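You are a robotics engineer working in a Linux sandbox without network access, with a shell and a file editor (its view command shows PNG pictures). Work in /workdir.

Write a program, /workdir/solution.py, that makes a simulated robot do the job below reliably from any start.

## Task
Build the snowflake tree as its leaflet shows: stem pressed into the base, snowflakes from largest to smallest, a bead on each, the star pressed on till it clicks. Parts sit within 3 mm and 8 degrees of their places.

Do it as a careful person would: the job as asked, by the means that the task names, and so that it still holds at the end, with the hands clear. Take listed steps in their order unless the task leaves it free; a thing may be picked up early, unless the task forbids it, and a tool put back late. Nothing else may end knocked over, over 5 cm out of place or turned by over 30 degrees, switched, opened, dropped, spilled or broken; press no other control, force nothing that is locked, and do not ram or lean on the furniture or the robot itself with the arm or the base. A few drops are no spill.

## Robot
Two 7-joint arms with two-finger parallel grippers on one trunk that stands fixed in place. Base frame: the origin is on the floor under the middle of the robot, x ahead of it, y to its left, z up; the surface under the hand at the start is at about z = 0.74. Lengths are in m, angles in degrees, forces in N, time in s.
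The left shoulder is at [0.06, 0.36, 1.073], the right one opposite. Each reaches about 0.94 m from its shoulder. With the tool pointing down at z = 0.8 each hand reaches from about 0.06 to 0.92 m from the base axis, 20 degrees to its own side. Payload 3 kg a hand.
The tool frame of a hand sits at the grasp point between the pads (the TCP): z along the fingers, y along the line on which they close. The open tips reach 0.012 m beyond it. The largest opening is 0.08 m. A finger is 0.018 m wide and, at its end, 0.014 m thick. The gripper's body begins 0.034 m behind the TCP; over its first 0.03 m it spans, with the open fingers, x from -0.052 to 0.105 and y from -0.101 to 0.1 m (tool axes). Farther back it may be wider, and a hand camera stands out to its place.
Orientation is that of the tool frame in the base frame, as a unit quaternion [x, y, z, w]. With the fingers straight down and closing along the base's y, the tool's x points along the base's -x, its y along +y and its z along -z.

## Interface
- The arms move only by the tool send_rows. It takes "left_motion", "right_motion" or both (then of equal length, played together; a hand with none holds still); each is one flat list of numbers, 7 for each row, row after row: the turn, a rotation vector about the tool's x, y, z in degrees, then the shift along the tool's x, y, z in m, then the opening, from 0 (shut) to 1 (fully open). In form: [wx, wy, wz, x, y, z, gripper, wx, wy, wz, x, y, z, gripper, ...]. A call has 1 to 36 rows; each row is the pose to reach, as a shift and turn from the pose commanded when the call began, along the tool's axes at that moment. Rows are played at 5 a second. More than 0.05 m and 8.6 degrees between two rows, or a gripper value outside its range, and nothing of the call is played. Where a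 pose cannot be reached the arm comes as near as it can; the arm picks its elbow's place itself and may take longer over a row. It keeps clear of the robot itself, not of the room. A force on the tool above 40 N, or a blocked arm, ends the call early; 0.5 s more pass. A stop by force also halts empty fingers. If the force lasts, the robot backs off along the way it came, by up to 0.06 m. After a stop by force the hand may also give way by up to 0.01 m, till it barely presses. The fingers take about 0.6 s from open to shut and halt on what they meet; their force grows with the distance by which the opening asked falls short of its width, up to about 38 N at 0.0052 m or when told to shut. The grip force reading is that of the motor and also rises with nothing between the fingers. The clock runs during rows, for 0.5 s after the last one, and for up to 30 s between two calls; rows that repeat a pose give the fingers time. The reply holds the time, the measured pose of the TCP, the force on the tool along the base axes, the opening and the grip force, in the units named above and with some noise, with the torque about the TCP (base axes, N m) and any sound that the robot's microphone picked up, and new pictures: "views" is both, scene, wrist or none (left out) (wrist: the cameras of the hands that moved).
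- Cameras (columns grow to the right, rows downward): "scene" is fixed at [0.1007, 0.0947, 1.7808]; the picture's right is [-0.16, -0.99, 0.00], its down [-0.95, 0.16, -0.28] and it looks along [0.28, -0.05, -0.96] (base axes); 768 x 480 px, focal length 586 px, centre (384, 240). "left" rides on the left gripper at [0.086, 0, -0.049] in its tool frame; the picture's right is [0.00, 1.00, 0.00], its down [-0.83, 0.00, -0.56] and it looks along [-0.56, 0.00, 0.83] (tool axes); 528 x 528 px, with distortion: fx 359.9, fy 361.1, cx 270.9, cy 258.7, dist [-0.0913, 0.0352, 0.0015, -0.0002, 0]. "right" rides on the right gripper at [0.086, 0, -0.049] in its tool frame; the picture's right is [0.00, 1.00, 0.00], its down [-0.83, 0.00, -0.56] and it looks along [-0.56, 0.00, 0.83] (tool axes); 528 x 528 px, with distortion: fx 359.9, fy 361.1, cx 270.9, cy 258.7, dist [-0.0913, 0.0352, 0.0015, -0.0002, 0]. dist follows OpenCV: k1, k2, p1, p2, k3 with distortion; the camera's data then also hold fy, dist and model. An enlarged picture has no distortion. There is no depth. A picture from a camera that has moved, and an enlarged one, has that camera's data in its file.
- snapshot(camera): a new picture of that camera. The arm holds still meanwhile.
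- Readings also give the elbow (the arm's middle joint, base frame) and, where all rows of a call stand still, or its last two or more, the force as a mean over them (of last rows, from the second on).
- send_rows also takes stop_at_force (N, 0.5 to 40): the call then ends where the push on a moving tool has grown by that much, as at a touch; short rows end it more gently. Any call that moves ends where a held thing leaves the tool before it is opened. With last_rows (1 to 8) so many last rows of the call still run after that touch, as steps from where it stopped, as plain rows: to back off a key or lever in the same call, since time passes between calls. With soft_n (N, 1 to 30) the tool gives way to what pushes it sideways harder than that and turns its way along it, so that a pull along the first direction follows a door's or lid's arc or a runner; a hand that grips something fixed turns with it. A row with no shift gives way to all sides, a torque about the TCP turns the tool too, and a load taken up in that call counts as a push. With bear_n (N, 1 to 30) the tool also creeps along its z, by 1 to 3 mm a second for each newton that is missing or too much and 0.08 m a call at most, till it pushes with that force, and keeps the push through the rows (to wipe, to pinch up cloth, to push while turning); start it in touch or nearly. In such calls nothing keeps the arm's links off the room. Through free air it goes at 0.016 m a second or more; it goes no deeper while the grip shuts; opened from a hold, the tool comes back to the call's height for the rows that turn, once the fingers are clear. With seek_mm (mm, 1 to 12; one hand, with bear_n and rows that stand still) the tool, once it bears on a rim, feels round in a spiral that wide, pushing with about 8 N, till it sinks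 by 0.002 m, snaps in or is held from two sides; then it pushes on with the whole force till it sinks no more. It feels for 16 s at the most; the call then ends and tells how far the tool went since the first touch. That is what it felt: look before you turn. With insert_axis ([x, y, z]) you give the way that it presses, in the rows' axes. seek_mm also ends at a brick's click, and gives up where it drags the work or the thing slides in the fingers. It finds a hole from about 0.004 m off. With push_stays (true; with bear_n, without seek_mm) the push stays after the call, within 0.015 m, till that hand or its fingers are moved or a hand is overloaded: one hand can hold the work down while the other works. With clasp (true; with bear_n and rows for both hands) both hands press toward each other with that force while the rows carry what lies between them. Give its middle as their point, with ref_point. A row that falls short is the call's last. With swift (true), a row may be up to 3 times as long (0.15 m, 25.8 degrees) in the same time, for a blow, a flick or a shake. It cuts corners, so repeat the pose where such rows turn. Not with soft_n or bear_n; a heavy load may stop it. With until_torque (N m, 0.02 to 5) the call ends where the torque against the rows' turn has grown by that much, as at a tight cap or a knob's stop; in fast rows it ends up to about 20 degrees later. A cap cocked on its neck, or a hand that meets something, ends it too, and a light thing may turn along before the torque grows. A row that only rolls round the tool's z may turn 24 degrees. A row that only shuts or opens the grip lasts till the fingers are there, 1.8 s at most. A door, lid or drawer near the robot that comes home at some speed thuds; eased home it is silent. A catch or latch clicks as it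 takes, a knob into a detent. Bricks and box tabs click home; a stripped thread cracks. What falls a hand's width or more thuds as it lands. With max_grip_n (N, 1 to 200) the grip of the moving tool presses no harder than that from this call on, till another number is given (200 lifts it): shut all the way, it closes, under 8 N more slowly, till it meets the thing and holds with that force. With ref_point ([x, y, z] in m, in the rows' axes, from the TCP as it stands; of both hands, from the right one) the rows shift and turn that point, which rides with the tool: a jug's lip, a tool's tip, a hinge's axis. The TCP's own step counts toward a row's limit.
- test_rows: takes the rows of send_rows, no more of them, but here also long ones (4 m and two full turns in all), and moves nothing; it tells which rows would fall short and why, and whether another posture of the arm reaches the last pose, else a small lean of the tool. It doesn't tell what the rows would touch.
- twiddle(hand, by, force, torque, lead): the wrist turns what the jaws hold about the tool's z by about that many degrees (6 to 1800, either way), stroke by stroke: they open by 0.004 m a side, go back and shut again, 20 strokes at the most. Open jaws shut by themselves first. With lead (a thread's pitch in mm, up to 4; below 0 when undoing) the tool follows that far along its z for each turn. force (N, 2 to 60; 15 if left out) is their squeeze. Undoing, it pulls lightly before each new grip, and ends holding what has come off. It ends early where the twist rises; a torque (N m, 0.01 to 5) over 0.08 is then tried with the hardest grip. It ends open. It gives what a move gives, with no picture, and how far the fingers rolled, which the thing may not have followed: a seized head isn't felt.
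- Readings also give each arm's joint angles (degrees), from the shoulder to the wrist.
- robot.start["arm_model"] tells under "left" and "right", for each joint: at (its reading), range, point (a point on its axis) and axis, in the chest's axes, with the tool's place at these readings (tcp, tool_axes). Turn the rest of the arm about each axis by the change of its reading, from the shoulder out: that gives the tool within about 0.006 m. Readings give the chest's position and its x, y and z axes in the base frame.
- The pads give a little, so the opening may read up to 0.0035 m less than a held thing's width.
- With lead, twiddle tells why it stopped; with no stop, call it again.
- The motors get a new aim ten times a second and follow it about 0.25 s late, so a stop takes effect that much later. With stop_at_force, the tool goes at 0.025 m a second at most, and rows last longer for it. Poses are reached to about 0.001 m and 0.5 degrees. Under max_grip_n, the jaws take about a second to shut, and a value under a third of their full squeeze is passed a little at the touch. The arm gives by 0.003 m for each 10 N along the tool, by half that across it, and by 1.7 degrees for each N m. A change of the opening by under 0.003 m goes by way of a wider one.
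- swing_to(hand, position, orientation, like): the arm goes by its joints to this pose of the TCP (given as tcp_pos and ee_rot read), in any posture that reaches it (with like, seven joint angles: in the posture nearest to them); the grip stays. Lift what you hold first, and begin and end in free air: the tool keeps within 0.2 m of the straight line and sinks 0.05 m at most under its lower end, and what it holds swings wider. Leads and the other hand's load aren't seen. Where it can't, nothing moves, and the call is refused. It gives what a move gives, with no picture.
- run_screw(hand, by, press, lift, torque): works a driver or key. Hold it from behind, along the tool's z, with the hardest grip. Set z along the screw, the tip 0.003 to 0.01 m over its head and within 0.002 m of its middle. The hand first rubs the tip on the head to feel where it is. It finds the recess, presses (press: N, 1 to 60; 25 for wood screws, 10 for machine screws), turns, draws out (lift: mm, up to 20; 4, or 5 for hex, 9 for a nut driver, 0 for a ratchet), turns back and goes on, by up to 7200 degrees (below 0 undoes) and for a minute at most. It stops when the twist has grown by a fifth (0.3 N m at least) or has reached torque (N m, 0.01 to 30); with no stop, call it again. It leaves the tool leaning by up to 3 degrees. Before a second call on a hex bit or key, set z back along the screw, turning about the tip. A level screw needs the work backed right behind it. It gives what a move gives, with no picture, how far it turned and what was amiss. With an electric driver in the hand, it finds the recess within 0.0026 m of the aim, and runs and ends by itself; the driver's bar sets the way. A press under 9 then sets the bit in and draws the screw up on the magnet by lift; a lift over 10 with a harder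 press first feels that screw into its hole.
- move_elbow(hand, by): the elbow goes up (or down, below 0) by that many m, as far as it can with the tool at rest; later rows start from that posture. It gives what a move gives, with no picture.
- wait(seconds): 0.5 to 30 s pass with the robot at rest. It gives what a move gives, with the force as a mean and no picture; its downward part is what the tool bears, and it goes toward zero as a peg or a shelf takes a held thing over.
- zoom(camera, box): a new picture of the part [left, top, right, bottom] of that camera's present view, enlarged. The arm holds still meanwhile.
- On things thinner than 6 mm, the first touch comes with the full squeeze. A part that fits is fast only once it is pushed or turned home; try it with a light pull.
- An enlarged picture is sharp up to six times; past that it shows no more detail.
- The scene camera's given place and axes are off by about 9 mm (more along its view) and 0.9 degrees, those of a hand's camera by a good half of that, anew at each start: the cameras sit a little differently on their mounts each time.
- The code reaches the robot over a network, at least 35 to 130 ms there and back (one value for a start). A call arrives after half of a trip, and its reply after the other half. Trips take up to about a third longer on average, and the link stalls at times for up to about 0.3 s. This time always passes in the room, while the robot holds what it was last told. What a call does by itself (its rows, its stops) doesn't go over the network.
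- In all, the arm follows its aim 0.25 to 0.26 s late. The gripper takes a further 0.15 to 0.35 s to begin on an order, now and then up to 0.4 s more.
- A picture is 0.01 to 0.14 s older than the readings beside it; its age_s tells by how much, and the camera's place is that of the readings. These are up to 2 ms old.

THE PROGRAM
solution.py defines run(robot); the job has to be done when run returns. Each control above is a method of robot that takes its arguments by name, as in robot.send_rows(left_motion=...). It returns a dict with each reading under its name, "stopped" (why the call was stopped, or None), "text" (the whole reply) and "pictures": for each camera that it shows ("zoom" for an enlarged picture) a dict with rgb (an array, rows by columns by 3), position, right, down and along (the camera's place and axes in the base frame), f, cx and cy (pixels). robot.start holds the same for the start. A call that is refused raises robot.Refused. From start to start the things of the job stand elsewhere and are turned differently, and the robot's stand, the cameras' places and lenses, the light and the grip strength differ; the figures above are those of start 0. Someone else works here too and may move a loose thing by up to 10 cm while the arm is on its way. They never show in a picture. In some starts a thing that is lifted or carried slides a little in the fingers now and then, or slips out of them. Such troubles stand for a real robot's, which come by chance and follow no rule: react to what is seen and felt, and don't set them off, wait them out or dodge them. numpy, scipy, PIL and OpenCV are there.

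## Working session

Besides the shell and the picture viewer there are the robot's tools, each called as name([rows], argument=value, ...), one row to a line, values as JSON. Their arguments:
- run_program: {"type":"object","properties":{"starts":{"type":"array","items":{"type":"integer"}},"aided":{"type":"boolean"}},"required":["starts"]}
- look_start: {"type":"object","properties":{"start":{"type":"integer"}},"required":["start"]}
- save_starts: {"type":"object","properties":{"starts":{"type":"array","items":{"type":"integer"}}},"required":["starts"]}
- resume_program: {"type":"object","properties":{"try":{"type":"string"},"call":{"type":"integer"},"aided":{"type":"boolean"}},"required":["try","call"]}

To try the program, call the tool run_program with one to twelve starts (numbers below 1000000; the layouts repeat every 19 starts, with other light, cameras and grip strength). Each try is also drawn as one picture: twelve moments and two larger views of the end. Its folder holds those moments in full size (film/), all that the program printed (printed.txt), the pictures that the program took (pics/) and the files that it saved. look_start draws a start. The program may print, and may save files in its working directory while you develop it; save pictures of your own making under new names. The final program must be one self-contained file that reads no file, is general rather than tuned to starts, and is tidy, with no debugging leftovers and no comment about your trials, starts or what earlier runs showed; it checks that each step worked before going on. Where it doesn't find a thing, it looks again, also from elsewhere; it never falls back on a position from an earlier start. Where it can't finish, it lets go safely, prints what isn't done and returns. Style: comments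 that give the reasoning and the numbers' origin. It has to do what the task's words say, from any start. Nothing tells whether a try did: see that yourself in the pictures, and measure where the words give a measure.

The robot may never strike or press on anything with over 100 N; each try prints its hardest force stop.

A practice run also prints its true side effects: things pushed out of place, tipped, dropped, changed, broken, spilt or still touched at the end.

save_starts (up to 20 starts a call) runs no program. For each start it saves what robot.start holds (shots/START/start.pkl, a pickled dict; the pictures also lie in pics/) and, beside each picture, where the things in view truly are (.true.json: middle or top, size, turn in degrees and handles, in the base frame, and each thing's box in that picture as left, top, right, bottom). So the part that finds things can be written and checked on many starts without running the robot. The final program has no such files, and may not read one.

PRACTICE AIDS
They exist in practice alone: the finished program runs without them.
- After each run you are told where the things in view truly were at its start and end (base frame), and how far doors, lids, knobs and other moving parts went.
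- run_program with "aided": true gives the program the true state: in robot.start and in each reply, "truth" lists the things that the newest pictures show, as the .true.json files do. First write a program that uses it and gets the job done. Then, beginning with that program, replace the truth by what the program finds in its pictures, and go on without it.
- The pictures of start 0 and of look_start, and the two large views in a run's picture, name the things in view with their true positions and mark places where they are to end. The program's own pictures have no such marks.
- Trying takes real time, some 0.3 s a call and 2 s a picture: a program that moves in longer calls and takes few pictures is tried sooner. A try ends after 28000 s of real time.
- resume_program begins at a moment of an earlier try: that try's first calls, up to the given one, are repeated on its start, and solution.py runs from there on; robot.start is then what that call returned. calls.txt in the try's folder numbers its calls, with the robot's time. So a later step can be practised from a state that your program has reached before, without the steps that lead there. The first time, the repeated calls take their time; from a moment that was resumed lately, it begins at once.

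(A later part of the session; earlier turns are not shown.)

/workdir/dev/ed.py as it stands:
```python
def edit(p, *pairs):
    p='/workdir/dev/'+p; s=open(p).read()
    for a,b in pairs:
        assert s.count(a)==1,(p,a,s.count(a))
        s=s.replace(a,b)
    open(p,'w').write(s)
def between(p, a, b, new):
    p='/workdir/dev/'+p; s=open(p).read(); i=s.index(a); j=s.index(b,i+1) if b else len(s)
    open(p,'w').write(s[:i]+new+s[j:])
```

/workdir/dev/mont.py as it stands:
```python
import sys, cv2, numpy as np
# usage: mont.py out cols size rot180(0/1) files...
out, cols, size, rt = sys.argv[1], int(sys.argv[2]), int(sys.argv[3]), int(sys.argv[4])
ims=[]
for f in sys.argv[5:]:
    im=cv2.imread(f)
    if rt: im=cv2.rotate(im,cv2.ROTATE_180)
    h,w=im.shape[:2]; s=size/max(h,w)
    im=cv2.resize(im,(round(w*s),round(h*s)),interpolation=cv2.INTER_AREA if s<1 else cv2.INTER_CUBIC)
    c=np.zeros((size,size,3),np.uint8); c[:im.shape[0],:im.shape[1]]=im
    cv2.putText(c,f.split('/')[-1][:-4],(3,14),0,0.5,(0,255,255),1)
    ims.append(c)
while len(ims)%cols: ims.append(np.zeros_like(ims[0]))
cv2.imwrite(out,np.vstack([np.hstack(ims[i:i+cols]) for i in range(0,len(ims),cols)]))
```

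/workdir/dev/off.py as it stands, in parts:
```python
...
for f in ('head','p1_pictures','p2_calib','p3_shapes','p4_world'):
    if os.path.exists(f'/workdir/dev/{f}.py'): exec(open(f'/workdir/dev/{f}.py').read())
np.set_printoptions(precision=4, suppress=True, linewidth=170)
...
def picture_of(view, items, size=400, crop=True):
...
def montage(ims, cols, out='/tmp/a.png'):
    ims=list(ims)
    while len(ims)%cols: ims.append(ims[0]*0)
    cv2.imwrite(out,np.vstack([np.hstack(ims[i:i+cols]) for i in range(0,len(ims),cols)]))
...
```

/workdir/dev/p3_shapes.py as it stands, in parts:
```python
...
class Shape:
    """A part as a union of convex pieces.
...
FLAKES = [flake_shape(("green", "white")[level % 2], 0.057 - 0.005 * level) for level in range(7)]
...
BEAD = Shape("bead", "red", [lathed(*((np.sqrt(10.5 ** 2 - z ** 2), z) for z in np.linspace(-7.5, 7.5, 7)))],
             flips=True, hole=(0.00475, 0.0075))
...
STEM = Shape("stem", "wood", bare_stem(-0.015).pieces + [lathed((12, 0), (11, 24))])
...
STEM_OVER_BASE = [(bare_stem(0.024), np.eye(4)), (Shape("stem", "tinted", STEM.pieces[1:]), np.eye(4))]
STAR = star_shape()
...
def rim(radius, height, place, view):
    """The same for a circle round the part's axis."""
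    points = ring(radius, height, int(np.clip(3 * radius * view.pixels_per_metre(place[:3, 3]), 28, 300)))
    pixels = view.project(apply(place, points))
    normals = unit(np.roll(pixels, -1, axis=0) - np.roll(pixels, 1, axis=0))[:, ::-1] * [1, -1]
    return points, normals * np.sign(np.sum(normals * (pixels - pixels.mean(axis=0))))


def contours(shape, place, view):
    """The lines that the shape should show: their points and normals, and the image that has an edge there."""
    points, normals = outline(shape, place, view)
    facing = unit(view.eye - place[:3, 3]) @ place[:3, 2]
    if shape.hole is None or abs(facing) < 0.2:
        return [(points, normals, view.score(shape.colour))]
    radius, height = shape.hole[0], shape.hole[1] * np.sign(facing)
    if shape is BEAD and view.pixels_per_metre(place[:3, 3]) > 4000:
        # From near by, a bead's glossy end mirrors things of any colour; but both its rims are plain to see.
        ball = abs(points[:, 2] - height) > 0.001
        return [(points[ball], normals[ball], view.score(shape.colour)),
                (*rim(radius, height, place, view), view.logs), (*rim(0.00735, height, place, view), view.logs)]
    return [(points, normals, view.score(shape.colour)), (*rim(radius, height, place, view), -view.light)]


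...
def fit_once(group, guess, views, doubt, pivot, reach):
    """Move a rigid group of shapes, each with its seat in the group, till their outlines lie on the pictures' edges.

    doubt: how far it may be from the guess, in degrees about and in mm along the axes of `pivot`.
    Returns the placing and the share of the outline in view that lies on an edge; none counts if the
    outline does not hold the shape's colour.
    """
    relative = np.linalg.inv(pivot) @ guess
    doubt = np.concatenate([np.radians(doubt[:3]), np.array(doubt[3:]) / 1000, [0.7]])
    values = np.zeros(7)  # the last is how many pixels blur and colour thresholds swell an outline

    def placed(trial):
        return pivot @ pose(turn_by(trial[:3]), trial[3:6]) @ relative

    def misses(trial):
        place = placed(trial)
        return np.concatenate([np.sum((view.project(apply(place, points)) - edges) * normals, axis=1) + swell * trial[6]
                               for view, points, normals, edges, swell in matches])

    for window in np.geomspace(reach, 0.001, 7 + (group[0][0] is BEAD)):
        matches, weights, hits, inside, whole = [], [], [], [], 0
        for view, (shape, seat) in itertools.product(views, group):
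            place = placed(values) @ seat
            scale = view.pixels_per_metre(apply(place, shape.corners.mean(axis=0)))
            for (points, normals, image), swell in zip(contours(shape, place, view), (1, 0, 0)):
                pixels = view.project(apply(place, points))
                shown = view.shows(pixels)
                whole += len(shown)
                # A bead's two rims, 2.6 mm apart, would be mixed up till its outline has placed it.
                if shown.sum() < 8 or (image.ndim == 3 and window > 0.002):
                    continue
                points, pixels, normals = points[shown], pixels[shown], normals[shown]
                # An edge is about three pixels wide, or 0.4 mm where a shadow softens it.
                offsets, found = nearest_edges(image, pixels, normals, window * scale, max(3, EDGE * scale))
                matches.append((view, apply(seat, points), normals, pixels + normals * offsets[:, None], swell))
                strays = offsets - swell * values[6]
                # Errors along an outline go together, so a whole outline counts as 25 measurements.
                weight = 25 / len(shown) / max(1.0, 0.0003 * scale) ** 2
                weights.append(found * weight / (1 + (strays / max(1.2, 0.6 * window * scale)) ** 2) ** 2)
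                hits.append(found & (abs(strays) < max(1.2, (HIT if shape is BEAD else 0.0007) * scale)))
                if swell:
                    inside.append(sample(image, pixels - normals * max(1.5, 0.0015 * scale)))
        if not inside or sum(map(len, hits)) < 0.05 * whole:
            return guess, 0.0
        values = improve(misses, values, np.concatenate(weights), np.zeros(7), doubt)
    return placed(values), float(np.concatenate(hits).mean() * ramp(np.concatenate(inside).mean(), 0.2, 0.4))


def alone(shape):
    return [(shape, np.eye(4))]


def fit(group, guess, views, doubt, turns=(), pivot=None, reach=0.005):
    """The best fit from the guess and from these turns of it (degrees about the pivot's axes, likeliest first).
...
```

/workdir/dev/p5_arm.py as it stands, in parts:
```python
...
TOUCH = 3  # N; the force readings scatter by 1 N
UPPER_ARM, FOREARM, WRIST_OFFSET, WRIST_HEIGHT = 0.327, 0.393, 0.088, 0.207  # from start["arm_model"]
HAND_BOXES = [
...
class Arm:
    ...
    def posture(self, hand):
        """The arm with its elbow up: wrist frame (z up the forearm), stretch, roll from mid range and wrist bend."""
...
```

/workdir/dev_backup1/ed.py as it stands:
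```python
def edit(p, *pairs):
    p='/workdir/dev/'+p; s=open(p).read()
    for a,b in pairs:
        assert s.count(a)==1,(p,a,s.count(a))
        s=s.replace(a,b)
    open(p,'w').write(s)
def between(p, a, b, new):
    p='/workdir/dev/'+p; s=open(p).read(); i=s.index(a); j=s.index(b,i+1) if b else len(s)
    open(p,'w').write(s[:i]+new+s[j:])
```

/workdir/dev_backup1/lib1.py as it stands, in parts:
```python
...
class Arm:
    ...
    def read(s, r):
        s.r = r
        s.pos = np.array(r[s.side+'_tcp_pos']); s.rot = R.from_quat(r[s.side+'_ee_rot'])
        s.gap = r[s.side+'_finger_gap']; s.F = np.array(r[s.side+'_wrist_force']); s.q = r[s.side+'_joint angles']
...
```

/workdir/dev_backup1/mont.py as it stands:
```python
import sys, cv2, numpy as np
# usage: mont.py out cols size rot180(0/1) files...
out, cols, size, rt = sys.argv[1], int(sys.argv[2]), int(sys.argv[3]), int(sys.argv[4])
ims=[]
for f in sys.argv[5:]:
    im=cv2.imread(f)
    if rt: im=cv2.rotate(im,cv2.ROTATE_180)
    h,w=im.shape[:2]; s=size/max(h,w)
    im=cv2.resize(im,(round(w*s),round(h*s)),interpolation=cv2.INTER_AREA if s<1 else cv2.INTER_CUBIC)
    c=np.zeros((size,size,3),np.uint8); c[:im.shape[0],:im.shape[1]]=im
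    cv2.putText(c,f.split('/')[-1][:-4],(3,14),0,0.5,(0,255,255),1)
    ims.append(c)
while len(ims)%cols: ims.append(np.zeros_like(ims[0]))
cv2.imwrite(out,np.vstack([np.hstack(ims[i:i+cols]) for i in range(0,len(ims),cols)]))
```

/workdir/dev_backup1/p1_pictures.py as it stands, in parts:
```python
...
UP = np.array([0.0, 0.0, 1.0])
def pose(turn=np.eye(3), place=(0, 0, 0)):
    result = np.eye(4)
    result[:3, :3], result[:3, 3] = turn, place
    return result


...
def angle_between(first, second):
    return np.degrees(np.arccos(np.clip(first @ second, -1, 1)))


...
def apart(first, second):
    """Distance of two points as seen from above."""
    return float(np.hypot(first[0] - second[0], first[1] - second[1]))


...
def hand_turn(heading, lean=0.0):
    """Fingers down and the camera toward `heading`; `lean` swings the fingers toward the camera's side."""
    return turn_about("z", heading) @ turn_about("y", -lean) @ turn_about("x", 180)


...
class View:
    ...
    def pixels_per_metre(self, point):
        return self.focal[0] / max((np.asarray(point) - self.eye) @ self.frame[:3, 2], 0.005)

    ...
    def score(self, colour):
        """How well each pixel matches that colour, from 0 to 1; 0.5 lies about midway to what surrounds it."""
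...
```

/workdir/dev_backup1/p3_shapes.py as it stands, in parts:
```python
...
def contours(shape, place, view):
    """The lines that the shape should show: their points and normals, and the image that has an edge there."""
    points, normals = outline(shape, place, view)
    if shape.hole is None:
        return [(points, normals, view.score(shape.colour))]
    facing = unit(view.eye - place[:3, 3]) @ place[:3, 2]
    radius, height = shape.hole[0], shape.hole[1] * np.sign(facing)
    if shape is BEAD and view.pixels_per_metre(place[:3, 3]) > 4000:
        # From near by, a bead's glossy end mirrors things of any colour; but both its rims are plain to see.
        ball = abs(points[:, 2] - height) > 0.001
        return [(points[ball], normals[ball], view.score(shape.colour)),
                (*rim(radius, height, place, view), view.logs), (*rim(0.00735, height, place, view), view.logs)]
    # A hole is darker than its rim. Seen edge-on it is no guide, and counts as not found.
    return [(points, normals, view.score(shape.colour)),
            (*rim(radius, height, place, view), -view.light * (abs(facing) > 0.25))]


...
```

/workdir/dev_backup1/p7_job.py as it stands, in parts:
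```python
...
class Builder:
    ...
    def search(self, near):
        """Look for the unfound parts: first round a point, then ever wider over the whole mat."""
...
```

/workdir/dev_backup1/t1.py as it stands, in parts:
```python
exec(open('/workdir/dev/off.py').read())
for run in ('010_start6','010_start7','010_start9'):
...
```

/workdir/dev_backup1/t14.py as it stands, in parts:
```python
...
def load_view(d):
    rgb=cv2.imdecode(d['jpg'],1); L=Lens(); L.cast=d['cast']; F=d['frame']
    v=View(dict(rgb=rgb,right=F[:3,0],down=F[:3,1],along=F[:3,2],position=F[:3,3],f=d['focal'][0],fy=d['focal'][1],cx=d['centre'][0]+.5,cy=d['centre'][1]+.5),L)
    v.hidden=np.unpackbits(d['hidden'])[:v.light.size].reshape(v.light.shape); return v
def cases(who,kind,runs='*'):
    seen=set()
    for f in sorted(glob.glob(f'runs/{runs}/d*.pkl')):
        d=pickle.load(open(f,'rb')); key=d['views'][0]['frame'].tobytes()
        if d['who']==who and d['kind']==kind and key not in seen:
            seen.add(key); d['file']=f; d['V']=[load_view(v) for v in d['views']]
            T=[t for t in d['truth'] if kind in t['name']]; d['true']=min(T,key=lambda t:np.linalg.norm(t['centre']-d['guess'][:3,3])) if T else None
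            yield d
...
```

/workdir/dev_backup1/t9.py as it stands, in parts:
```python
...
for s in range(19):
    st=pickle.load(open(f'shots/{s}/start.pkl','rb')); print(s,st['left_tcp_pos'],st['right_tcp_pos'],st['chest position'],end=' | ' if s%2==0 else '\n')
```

```bash
cd /workdir; grep -B3 -A6 "fit115" runs/016_start5/log.txt | cut -c1-170; grep -B5 -A2 "fit02[89]" runs/016_start8/log.txt | grep -E "choose|travel|fit" | cut -c1-200;  grep -E "travel|choose" runs/016_start8/log.txt | sed -n '22,30p' | cut -c1-160; python dev/mont.py /tmp/a.png 3 400 0 runs/016_start5/f11[3-8].jpg
```

```text
[402 746s]   travel left [ 0.319 -0.023  0.793] head 0 tilt 0 J [  34   21   18  143  -21   18 -109] model roll 79 bend 17
[404 747s]   fit113 inspect bead q 0.70 d [-0.8  0.9  0.5] 2.1 deg tilt 1.8 ERR [-1.1 -0.6  0.1] yaw 0.0 truetilt 0
[404 747s]   fit114 inspect bead q 0.71 d [-0.2 -0.   0.3] 1.9 deg tilt 1.0 ERR [-1.3 -0.6 -0.1] yaw -0.0 truetilt 0
[407 753s]   fit115 inspect bead q 0.77 d [-1.8  0.4 -0.4] 37.3 deg tilt 37.2 ERR [-3.1 -0.2 -0.9] yaw -0.0 truetilt 0
[409 758s] thread ['bead 6']
[410 760s]     move_elbow
[411 764s]   travel left [0.546 0.021 0.973] head 12 tilt 37 J [   6   33   26   90   11   87 -139] model roll 102 bend 90
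[412 764s]   fit116 inspect_load bead q 0.88 d [ 2.5  0.  -1.1] 37.3 deg tilt 37.3 ERR [-0.2 -0.8 -1. ] yaw 0.0 truetilt 37
[412 764s]   fit117 inspect_tree stem q 1.00 d [-0.1 -0.   0.1] 1.5 deg tilt 1.5 ERR [-1.6 -1.1 -1.3] yaw 0.0 truetilt 0
[412 764s]   tree True [0.5405 0.0195] sway [-4.5 -1.3]
[155 286s]   fit028 inspect_load bead q 0.86 d [-0.1  0.6 -0.2] 0.4 deg tilt 1.4 ERR [-0.5 -0.5 -0.6] yaw -0.0 truetilt 0
[160 289s]   fit029 inspect_load bead q 0.85 d [ 0.2 -0.1 -0.2] 0.4 deg tilt 1.5 ERR [-0.5 -0.2 -0.2] yaw 0.0 truetilt 0
[81 161s]   choose stem right [ 0.55  -0.23   0.919] head 135 tilt 0 cost 0.3 fall 0.000 cpu 1.2
[83 170s]   travel right [ 0.55  -0.23   0.964] head 135 tilt 0 J [ -4   2  19 134  -1  45  61] model roll 105 bend 45
[93 184s]   travel right [ 0.59  -0.08   0.958] head 152 tilt 0 J [  2  18  27 115 -10  49  62] model roll 100 bend 49
[110 213s]   travel right [ 0.43  -0.421  1.103] head -115 tilt 36 J [ 12 -40 -33 152  17  58 -88] model roll -60 bend 68
[111 213s]   choose flake 1 left [0.617 0.167 0.771] head 60 tilt 0 cost 1.3 fall 0.065 cpu 0.5
[114 220s]   travel left [0.617 0.167 0.811] head 60 tilt 0 J [  22   30   -2  118    2   31 -103] model roll 56 bend 31
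[125 237s]   travel left [ 0.571 -0.112  0.969] head 60 tilt 0 J [ 40  31   4  89  -2  59 -76] model roll 33 bend 59
[138 252s]   choose bead left [ 0.508 -0.114  0.768] head 15 tilt 34 cost 12.4 fall 0.032 cpu 5.5
[139 263s]   travel left [ 0.508 -0.114  0.808] head 15 tilt 34 J [ 59  38 -10 108 -54  31 -66] model roll 22 bend 35
```

View /tmp/a.png

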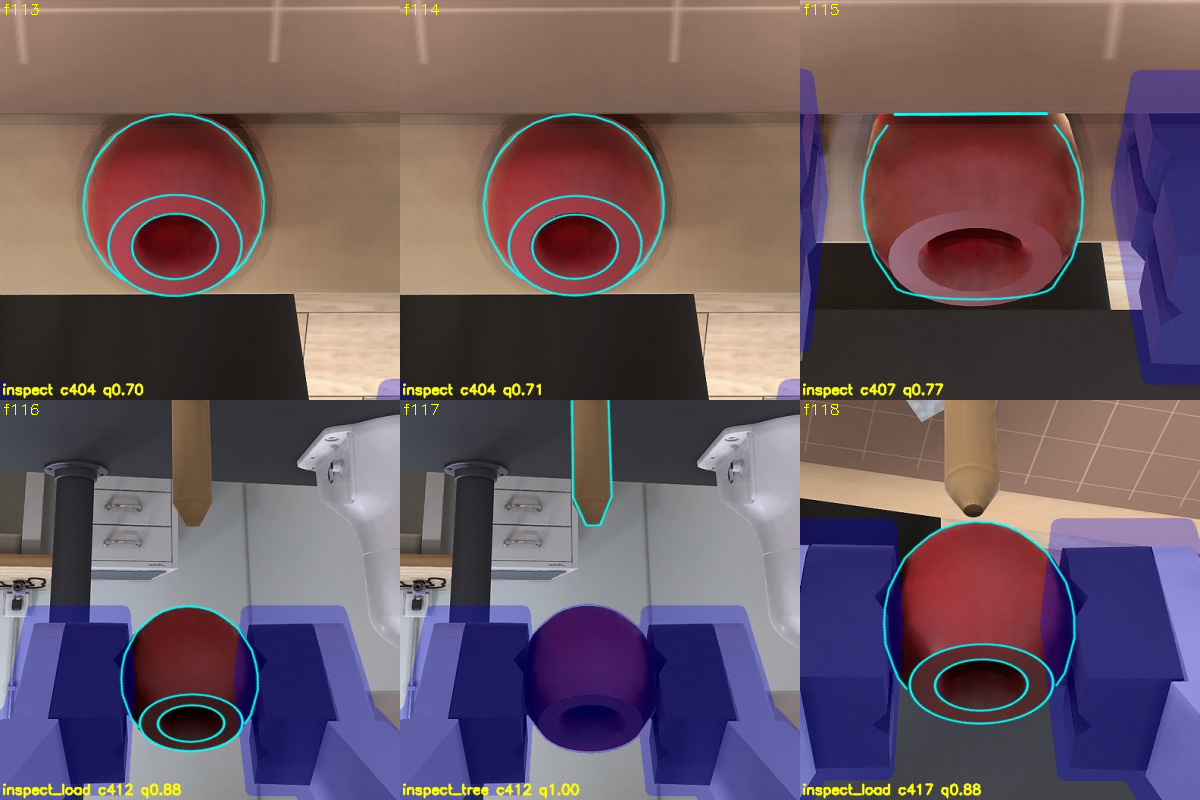

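```bash
cd /workdir; grep -B14 "fit028" runs/016_start8/log.txt | grep -E "travel|fit|tree" | cut -c1-170; grep -h calib runs/016_start*/log.txt | cut -c1-120; cat > /tmp/t.py <<'EOF'
exec(open('/workdir/dev/off.py').read())
for f in ('p5_arm','p6_plan','p7_scout','p8_job'): exec(open(f'/workdir/dev/{f}.py').read().replace('EDGE *','0.0004 *'))
import pickle,re
class Rob: Refused=KeyError
for s in (0,1,5,8):
  rob=Rob(); rob.start=pickle.load(open(f'shots/{s}/start.pkl','rb'))
  B=Builder(rob); R=[]
  for l in open(f'runs/016_start{s}/log.txt'):
    m=re.search(r'travel (\w+) \[(.*?)\] head (-?\d+) tilt (\d+) J \[(.*?)\] model roll (-?\d+) bend (-?\d+)',l)
    if m:
        a=B.arms[m[1]=='right']; P=np.array(m[2].split(),float); J=np.array(m[5].split(),float)
        best=min((abs(a.posture(pose(hand_turn(float(m[3]),k*float(m[4])),P))[3]-float(m[7])),k) for k in (1,-1))
        st=a.posture(pose(hand_turn(float(m[3]),best[1]*float(m[4])),P))[1]
        if st>.64 or J[3]<75: R.append((round(st,3),m[1],P,m[3],best[1]*float(m[4]),J))
  for r in sorted(R,key=lambda r:-r[0])[:6]: print(s,*r)
print(rob.start['arm_model']['left']['range'])
EOF
python /tmp/t.py
```

```text
[139 263s]   travel left [ 0.508 -0.114  0.808] head 15 tilt 34 J [ 59  38 -10 108 -54  31 -66] model roll 22 bend 35
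[141 265s]   fit022 inspect bead q 1.00 d [-0.7  0.4  1. ] 2.9 deg tilt 2.8 ERR [-0.8  0.4  0.7] yaw 0.0 truetilt 0
[141 265s]   fit023 inspect bead q 1.00 d [-0.1 -0.   0.4] 1.8 deg tilt 1.8 ERR [-0.9  0.4  0.2] yaw 0.0 truetilt 0
[146 271s]   fit024 inspect bead q 0.88 d [-0.  -0.3  0.7] 3.3 deg tilt 3.2 ERR [-1.   0.1  0.4] yaw 0.0 truetilt 0
[146 271s]   fit025 inspect bead q 0.87 d [-0.  -0.   0.4] 2.1 deg tilt 2.0 ERR [-1.   0.1  0.2] yaw -0.0 truetilt 0
[149 279s]   travel left [ 0.588 -0.085  0.979] head 47 tilt 34 J [ 55  32  -9  89 -32  65 -70] model roll 24 bend 67
[150 279s]   fit026 inspect_load bead q 0.78 d [-0.1  0.7  1.5] 1.7 deg tilt 1.6 ERR [-1.1  0.4 -0.6] yaw 0.0 truetilt 0
[150 279s]   fit027 inspect_tree stem q 0.69 d [-0.1 -0.6  0. ] 1.4 deg tilt 1.4 ERR [ 0.4  0.6 -1.2] yaw 0.0 truetilt 1
[150 279s]   tree True [ 0.5898 -0.0799] sway [3.5 1.7]
[155 286s]   fit028 inspect_load bead q 0.86 d [-0.1  0.6 -0.2] 0.4 deg tilt 1.4 ERR [-0.5 -0.5 -0.6] yaw -0.0 truetilt 0
[32 52s] calib 6 [0.7511 0.1095 0.9581] [-1.7913  4.2916 -1.4333] [0.0575 0.1025]
[57 95s] calib 6 [0.7516 0.176  0.9634] [0.2814 1.1157 0.8965] [0.0575 0.0675]
[31 52s] calib 6 [ 0.7513 -0.0969  0.9605] [-3.119  -1.1719 -1.4426] [ 0.0025 -0.0025]
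[54 92s] calib 6 [ 0.7515 -0.1143  0.9443] [ -0.4399   3.6576 -14.2187] [-0.0075  0.0125]
[34 52s] calib 6 [0.7507 0.0906 0.9677] [-1.9901 -1.2819 -4.2729] [ 0.0175 -0.0025]
[58 92s] calib 6 [ 0.7515 -0.0287  0.956 ] [-3.6454  2.7261  2.5443] [ 0.0175 -0.0325]
[31 48s] calib 6 [ 0.751  -0.0076  0.9786] [-1.367   3.8331 -0.7822] [-0.0325 -0.0175]
[55 89s] calib 6 [ 0.7515 -0.14    0.9711] [ 4.1447 -6.7017  3.6711] [-0.0325 -0.0175]
1 0.696 left [ 0.661 -0.131  0.97 ] 0 -0.0 [  26.   53.   24.   56.  -20.   75. -133.]
1 0.695 right [ 0.85  -0.134  0.795] 170 -15.0 [ 27.  68. -17.  58.  12.  44.  24.]
1 0.694 left [ 0.659 -0.131  0.971] -0 -0.0 [  25.   52.   27.   58.  -22.   74. -132.]
1 0.691 left [ 0.655 -0.13   0.971] -0 -0.0 [  25.   52.   26.   58.  -21.   74. -133.]
1 0.684 left [0.641 0.012 1.068] -160 25.0 [ 3. 43. 36. 63. -4. 95. 55.]
1 0.671 left [ 0.726 -0.     0.811] 32 -0.0 [  18.   60.   16.   66.  -16.   56. -112.]
[[-164.0, 164.0], [-99.0, 99.0], [-164.0, 164.0], [6.0, 174.0], [-164.0, 164.0], [-33.0, 179.0], [-209.0, 119.0]]
```

```bash
cd /workdir; sed -n '149,160p' runs/016_start8/calls.txt | cut -c1-230; grep -A14 "fit027" runs/016_start8/log.txt | cut -c1-330 | head -9; grep -A6 "put_down" runs/016_start8/log.txt | cut -c1-200; python - <<'EOF'
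import pickle,numpy as np
np.set_printoptions(precision=3,suppress=True)
for n in (26,28,29):
    d=pickle.load(open(f'/workdir/runs/016_start8/d0{n}.pkl','rb')); R=d['pivot'][:3,:3]; print(R[:,0],R[:,2],d['pivot'][:3,3])
EOF
```

```text
149 279.4 s send_rows
150 279.5 s zoom
151 283.2 s send_rows
152 284.0 s send_rows
153 284.7 s send_rows
154 285.5 s send_rows
155 285.5 s zoom
156 286.6 s send_rows
157 287.4 s send_rows
158 288.1 s send_rows
159 288.9 s send_rows
160 288.9 s zoom
[150 279s]   fit027 inspect_tree stem q 0.69 d [-0.1 -0.6  0. ] 1.4 deg tilt 1.4 ERR [ 0.4  0.6 -1.2] yaw 0.0 truetilt 1
[150 279s]   tree True [ 0.5898 -0.0799] sway [3.5 1.7]
[151 283s]     send_rows left {} [0.5892, -0.0797, 0.9755] [0.4, 0.5, -0.4] 0.0192 None left hand out of reach, approached as far as the arm can: row 11 (row 11: the arm is stretched; short by 0.002 m and 6.0 degrees)
[152 284s]     send_rows left {} [0.5883, -0.0796, 0.976] [0.1, 0.4, -0.1] 0.0192 None left hand out of reach, approached as far as the arm can: row 1 (row 1: the arm is stretched; short by 0.001 m and 5.0 degrees)
[153 285s]     send_rows left {} [0.5875, -0.0785, 0.9753] [-0.2, -0.6, -0.1] 0.0192 None left hand out of reach, approached as far as the arm can: row 1 (row 1: the arm is stretched; short by 0.002 m and 5.0 degrees)
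[154 286s]     send_rows left {} [0.5867, -0.0779, 0.975] [-0.5, 0.3, -0.3] 0.0192 None left hand out of reach, approached as far as the arm can: row 1 (row 1: the arm is stretched; short by 0.002 m and 4.0 degrees)
[155 286s]   fit028 inspect_load bead q 0.86 d [-0.1  0.6 -0.2] 0.4 deg tilt 1.4 ERR [-0.5 -0.5 -0.6] yaw -0.0 truetilt 0
[156 287s]     send_rows left {} [0.5861, -0.0771, 0.9751] [-0.3, -0.7, 0.0] 0.0192 None left hand out of reach, approached as far as the arm can: row 1 (row 1: the arm is stretched; short by 0.001 m and 5.0 degrees)
[157 287s]     send_rows left {} [0.5856, -0.0761, 0.974] [-0.2, 0.9, -0.1] 0.0192 None left hand out of reach, approached as far as the arm can: row 1 (row 1: the arm is stretched; short by 0.002 m and 5.0 degrees)
[170 296s] put_down ['bead 1']
[172 302s]   travel left [ 0.429 -0.162  0.807] head 15 tilt 34 J [ 66  38  -7 109 -52  37 -61] model roll 17 bend 39
[173 307s]     send_rows left {'stop_at_force': 3} [0.4288, -0.1628, 0.7695] [0.1, 0.7, 1.6] 0.0192 stopped in row 20 (left hand): the force on the tool changed by as much as was asked; the commanded 
[175 310s]     send_rows left {'stop_at_force': 3} [0.4289, -0.1624, 0.7689] [-0.3, 1.4, 0.7] 0.0192 stopped in row 3 (left hand): the force on the tool changed by as much as was asked; the commanded 
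[178 314s] look_round ['bead 1']
[180 322s]   travel left [0.421 0.419 1.109] head 109 tilt 41 J [ 17 -44 -40 152  16  62 -93] model roll 69 bend 76
[182 323s]     move_elbow
[0.566 0.605 0.56 ] [ 0.384  0.408 -0.828] [ 0.592 -0.08   0.97 ]
[-0.268  0.781  0.563] [-0.176  0.535 -0.826] [ 0.585 -0.073  0.967]
[-0.314  0.764  0.564] [-0.206  0.525 -0.825] [ 0.581 -0.07   0.966]
```

```bash
cd /workdir; cat > /tmp/e.py <<'EOF'
exec(open('dev/ed.py').read())
edit('p3_shapes.py',
 ("max(3, EDGE * scale)","max(3, 0.0004 * scale)"),("(HIT if shape is BEAD else 0.0007)","(0.0004 if shape is BEAD else 0.0007)"),
 ("    if shape.hole is None or abs(facing) < 0.2:\n","    if shape.hole is None:\n"),
 ("    if shape is BEAD and view.pixels_per_metre(place[:3, 3]) > 4000:\n","    if shape is BEAD and view.pixels_per_metre(place[:3, 3]) > 4000 and abs(facing) > 0.2:\n"),
 ("""    return [(points, normals, view.score(shape.colour)), (*rim(radius, height, place, view), -view.light)]
""","""    # A hole is darker than its rim. Seen edge-on it is no guide, and counts as not found.
    return [(points, normals, view.score(shape.colour)),
            (*rim(radius, height, place, view), -view.light * (abs(facing) > 0.2))]
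"""),
 ("""            for (points, normals, image), swell in zip(contours(shape, place, view), (1, 0, 0)):
""","""            for (points, normals, image), swell in zip(contours(shape, place, view), (max(1, SW * scale), 0, 0)):
"""),
 ("    values = np.zeros(7)  # the last is how many pixels blur and colour thresholds swell an outline\n",
  "    # The last value is how far blur and colour thresholds swell an outline: in pixels, or from near by in 0.2 mm.\n    values = np.zeros(7)\n"),
)
EOF
python /tmp/e.py; cat > dev/t15.py <<'EOF'
exec(open('/workdir/dev/t14.py').read())
def tilt(p): return min(angle_between(p[:3,2],UP),angle_between(p[:3,2],-UP))
SETS=[(w,k,list(cases(w,k,'016*'))) for w,k in (('inspect','bead'),('inspect_load','bead'),('inspect_load','star'),('inspect_load','stem'),('inspect_load','flake'),('check_seat','star'))]
for SW in (0,.0002,.0004):
  for who,kind,S in SETS:
    R=[]
    for d in S[::2 if len(S)>40 else 1]:
        t=d['true']; g=d['guess']
        sh={'bead':BEAD,'star':STAR,'stem':STEM}.get(kind) or min(FLAKES,key=lambda f:abs(f.radius-d['radius']))
        turns=[(0,11,0),(0,-11,0),(12,0,0),(-12,0,0),(0,0,12),(0,0,-12),(0,22,0),(0,-22,0),(0,33,0),(0,-33,0)] if (who,kind)==('inspect_load','bead') else ()
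        p,q=fit(STEM_OVER_BASE if sh is STEM else alone(sh),g,d['V'],d['doubt'],turns,d['pivot'],d['reach'])
        c=p[:3,3]+p[:3,2]*{'stem':.0775,'star':-.005}.get(kind,0)
        if q>0: R.append((q,apart(c,t['centre'])*1e3,abs(tilt(p)-min(t['tilt'],180-t['tilt'])),d['file'][9:-4]))
    A=np.array([r[:3] for r in R]); print(SW,who,kind,len(R),'q',np.percentile(A[:,0],[0,10,50]).round(2),'err',np.percentile(A[:,1],[50,90,100]).round(1),'tilt',np.percentile(A[:,2],[50,90,100]).round(1))
EOF
time python dev/t15.py
```

```text
0 inspect bead 29 q [0.55 0.69 0.88] err [1.  1.6 3.7] tilt [ 0.9  2.  37.4]
0 inspect_load bead 46 q [0.56 0.88 0.96] err [0.8 1.6 2.1] tilt [0.5 1.3 1.8]
0 inspect_load star 7 q [0.87 0.89 0.99] err [2.5 4.2 4.4] tilt [1.4 3.2 3.7]
0 inspect_load stem 9 q [0.9  0.91 0.95] err [0.3 0.7 0.7] tilt [0.3 0.7 0.7]
0 inspect_load flake 46 q [0.12 0.77 0.97] err [0.9 1.5 1.9] tilt [ 0.2  0.6 11.9]
0 check_seat star 2 q [0.73 0.73 0.74] err [1.2 1.7 1.8] tilt [0.2 0.2 0.2]
0.0002 inspect bead 29 q [0.32 0.64 0.88] err [1.3 2.  5.8] tilt [ 0.9  2.5 22.8]
0.0002 inspect_load bead 46 q [0.56 0.89 0.97] err [1.  1.7 2.1] tilt [0.5 1.  1.3]
0.0002 inspect_load star 7 q [0.87 0.89 0.99] err [2.4 4.2 4.4] tilt [1.5 3.2 3.8]
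0.0002 inspect_load stem 9 q [0.91 0.91 0.95] err [0.4 0.7 0.8] tilt [0.3 0.7 0.7]
0.0002 inspect_load flake 46 q [0.12 0.77 0.97] err [0.9 1.5 1.9] tilt [ 0.2  0.6 11.9]
0.0002 check_seat star 2 q [0.75 0.75 0.76] err [1.2 1.6 1.7] tilt [0.2 0.3 0.4]
0.0004 inspect bead 29 q [0.63 0.84 0.9 ] err [1.7 2.3 3.1] tilt [0.6 1.9 8.4]
0.0004 inspect_load bead 46 q [0.56 0.9  0.97] err [1.1 1.8 2.3] tilt [0.5 0.9 1.1]
0.0004 inspect_load star 7 q [0.84 0.87 0.99] err [1.9 3.9 4.2] tilt [1.8 2.9 3.7]
0.0004 inspect_load stem 9 q [0.91 0.91 0.95] err [0.5 0.8 0.8] tilt [0.3 0.6 0.7]
0.0004 inspect_load flake 46 q [0.12 0.77 0.97] err [0.9 1.5 1.9] tilt [ 0.2  0.5 11.9]
0.0004 check_seat star 2 q [0.74 0.74 0.75] err [1.1 1.4 1.5] tilt [0.3 0.6 0.6]
real	0m43.045s
user	0m27.580s
sys	0m15.376s
```

```bash
cd /workdir; python - <<'EOF'
exec(open('dev/ed.py').read())
edit('p3_shapes.py',("(max(1, SW * scale), 0, 0)","(1, 0, 0)"),("    # The last value is how far blur and colour thresholds swell an outline: in pixels, or from near by in 0.2 mm.\n    values = np.zeros(7)\n","    values = np.zeros(7)  # the last is how many pixels blur and colour thresholds swell an outline\n"))
EOF
grep -h "star" runs/016_start8/log.txt | cut -c1-160; cat > /tmp/t.py <<'EOF'
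exec(open('/workdir/dev/t14.py').read())
import pickle
ims=[]
for f in ('016_start0/d141','016_start0/d142'):
    d=pickle.load(open(f'runs/{f}.pkl','rb')); V=[load_view(v) for v in d['views']]
    t=[t for t in d['truth'] if 'star' in t['name']][0]; print(t, d['guess'][:3,3])
    for v in V:
        sock=Shape('star','gold',[STAR.pieces[-1]]); v.hidden[:]=0
        ims.append(picture_of(v,[(STAR if len(ims)==0 else sock,d['guess'])],440))
        v.rgb=(np.dstack([v.score('gold')]*3)*255).astype(np.uint8); ims.append(picture_of(v,[(STAR if len(ims)==1 else sock,d['guess'])],440))
montage([ims[i] for i in (0,2,4,1,3,5)],3)
EOF
python /tmp/t.py
```

```text
[55 89s]   found star [ 0.4353 -0.2751  0.7872] tilt 0 ERR [ 0.3 -0.1 -0.8] yaw 0.5 truetilt 0
[565 947s]   choose star right [ 0.435 -0.275  0.79 ] head -89 tilt 0 cost 1.0 fall 0.000 cpu 0.2
[565 947s] pick ['star']
[570 957s]   fit154 inspect star q 0.89 d [-0.3 -0.2 -0.4] 0.8 deg tilt 0.3 ERR [-0.1 -0.3 -1.2] yaw -0.2 truetilt 0
[574 963s]   fit155 inspect star q 0.98 d [-0.1  0.1 -0.6] 0.8 deg tilt 0.7 ERR [-0.2 -0.3 -1.4] yaw -0.5 truetilt 0
[576 966s] press_home ['star']
[581 973s]   fit156 inspect_load star q 0.90 d [-0.8 -0.4 -0.2] 1.2 deg tilt 1.0 ERR [-0.6 -0.1 -0.3] yaw 0.9 truetilt 1
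[583 976s]   fit157 inspect_load star q 0.99 d [-0.2  3.2 -1.6] 3.7 deg tilt 2.8 ERR [-0.8  1.5 -2.6] yaw 0.4 truetilt 0
[587 979s]   fit159 inspect_load star q 1.00 d [ 0.2  1.5 -0.5] 1.6 deg tilt 1.6 ERR [-0.6  3.3 -3.4] yaw 0.1 truetilt 3
[591 982s]   fit160 inspect_load star q 0.99 d [ 0.   0.5 -0.2] 0.2 deg tilt 0.3 ERR [-0.7  4.  -2.7] yaw 0.3 truetilt 4
[599 996s]   fit161 check_seat star q 0.76 d [-1.2 -2.8  1.6] 1.6 deg tilt 0.8 ERR [-0.4 -0.6 -0.2] yaw 1.4 truetilt 1
{'name': 'gold star topper', 'centre': [0.491, 0.019, 0.993], 'size': [0.049, 0.013, 0.062], 'yaw': -133.0, 'tilt': 0, 'foot_top_z': [0.962, 1.024]} [0.4908 0.019  0.9972]
{'name': 'gold star topper', 'centre': [0.492, 0.018, 0.994], 'size': [0.049, 0.013, 0.062], 'yaw': -90.0, 'tilt': 0, 'foot_top_z': [0.963, 1.025]} [0.4916 0.0186 0.9981]
```

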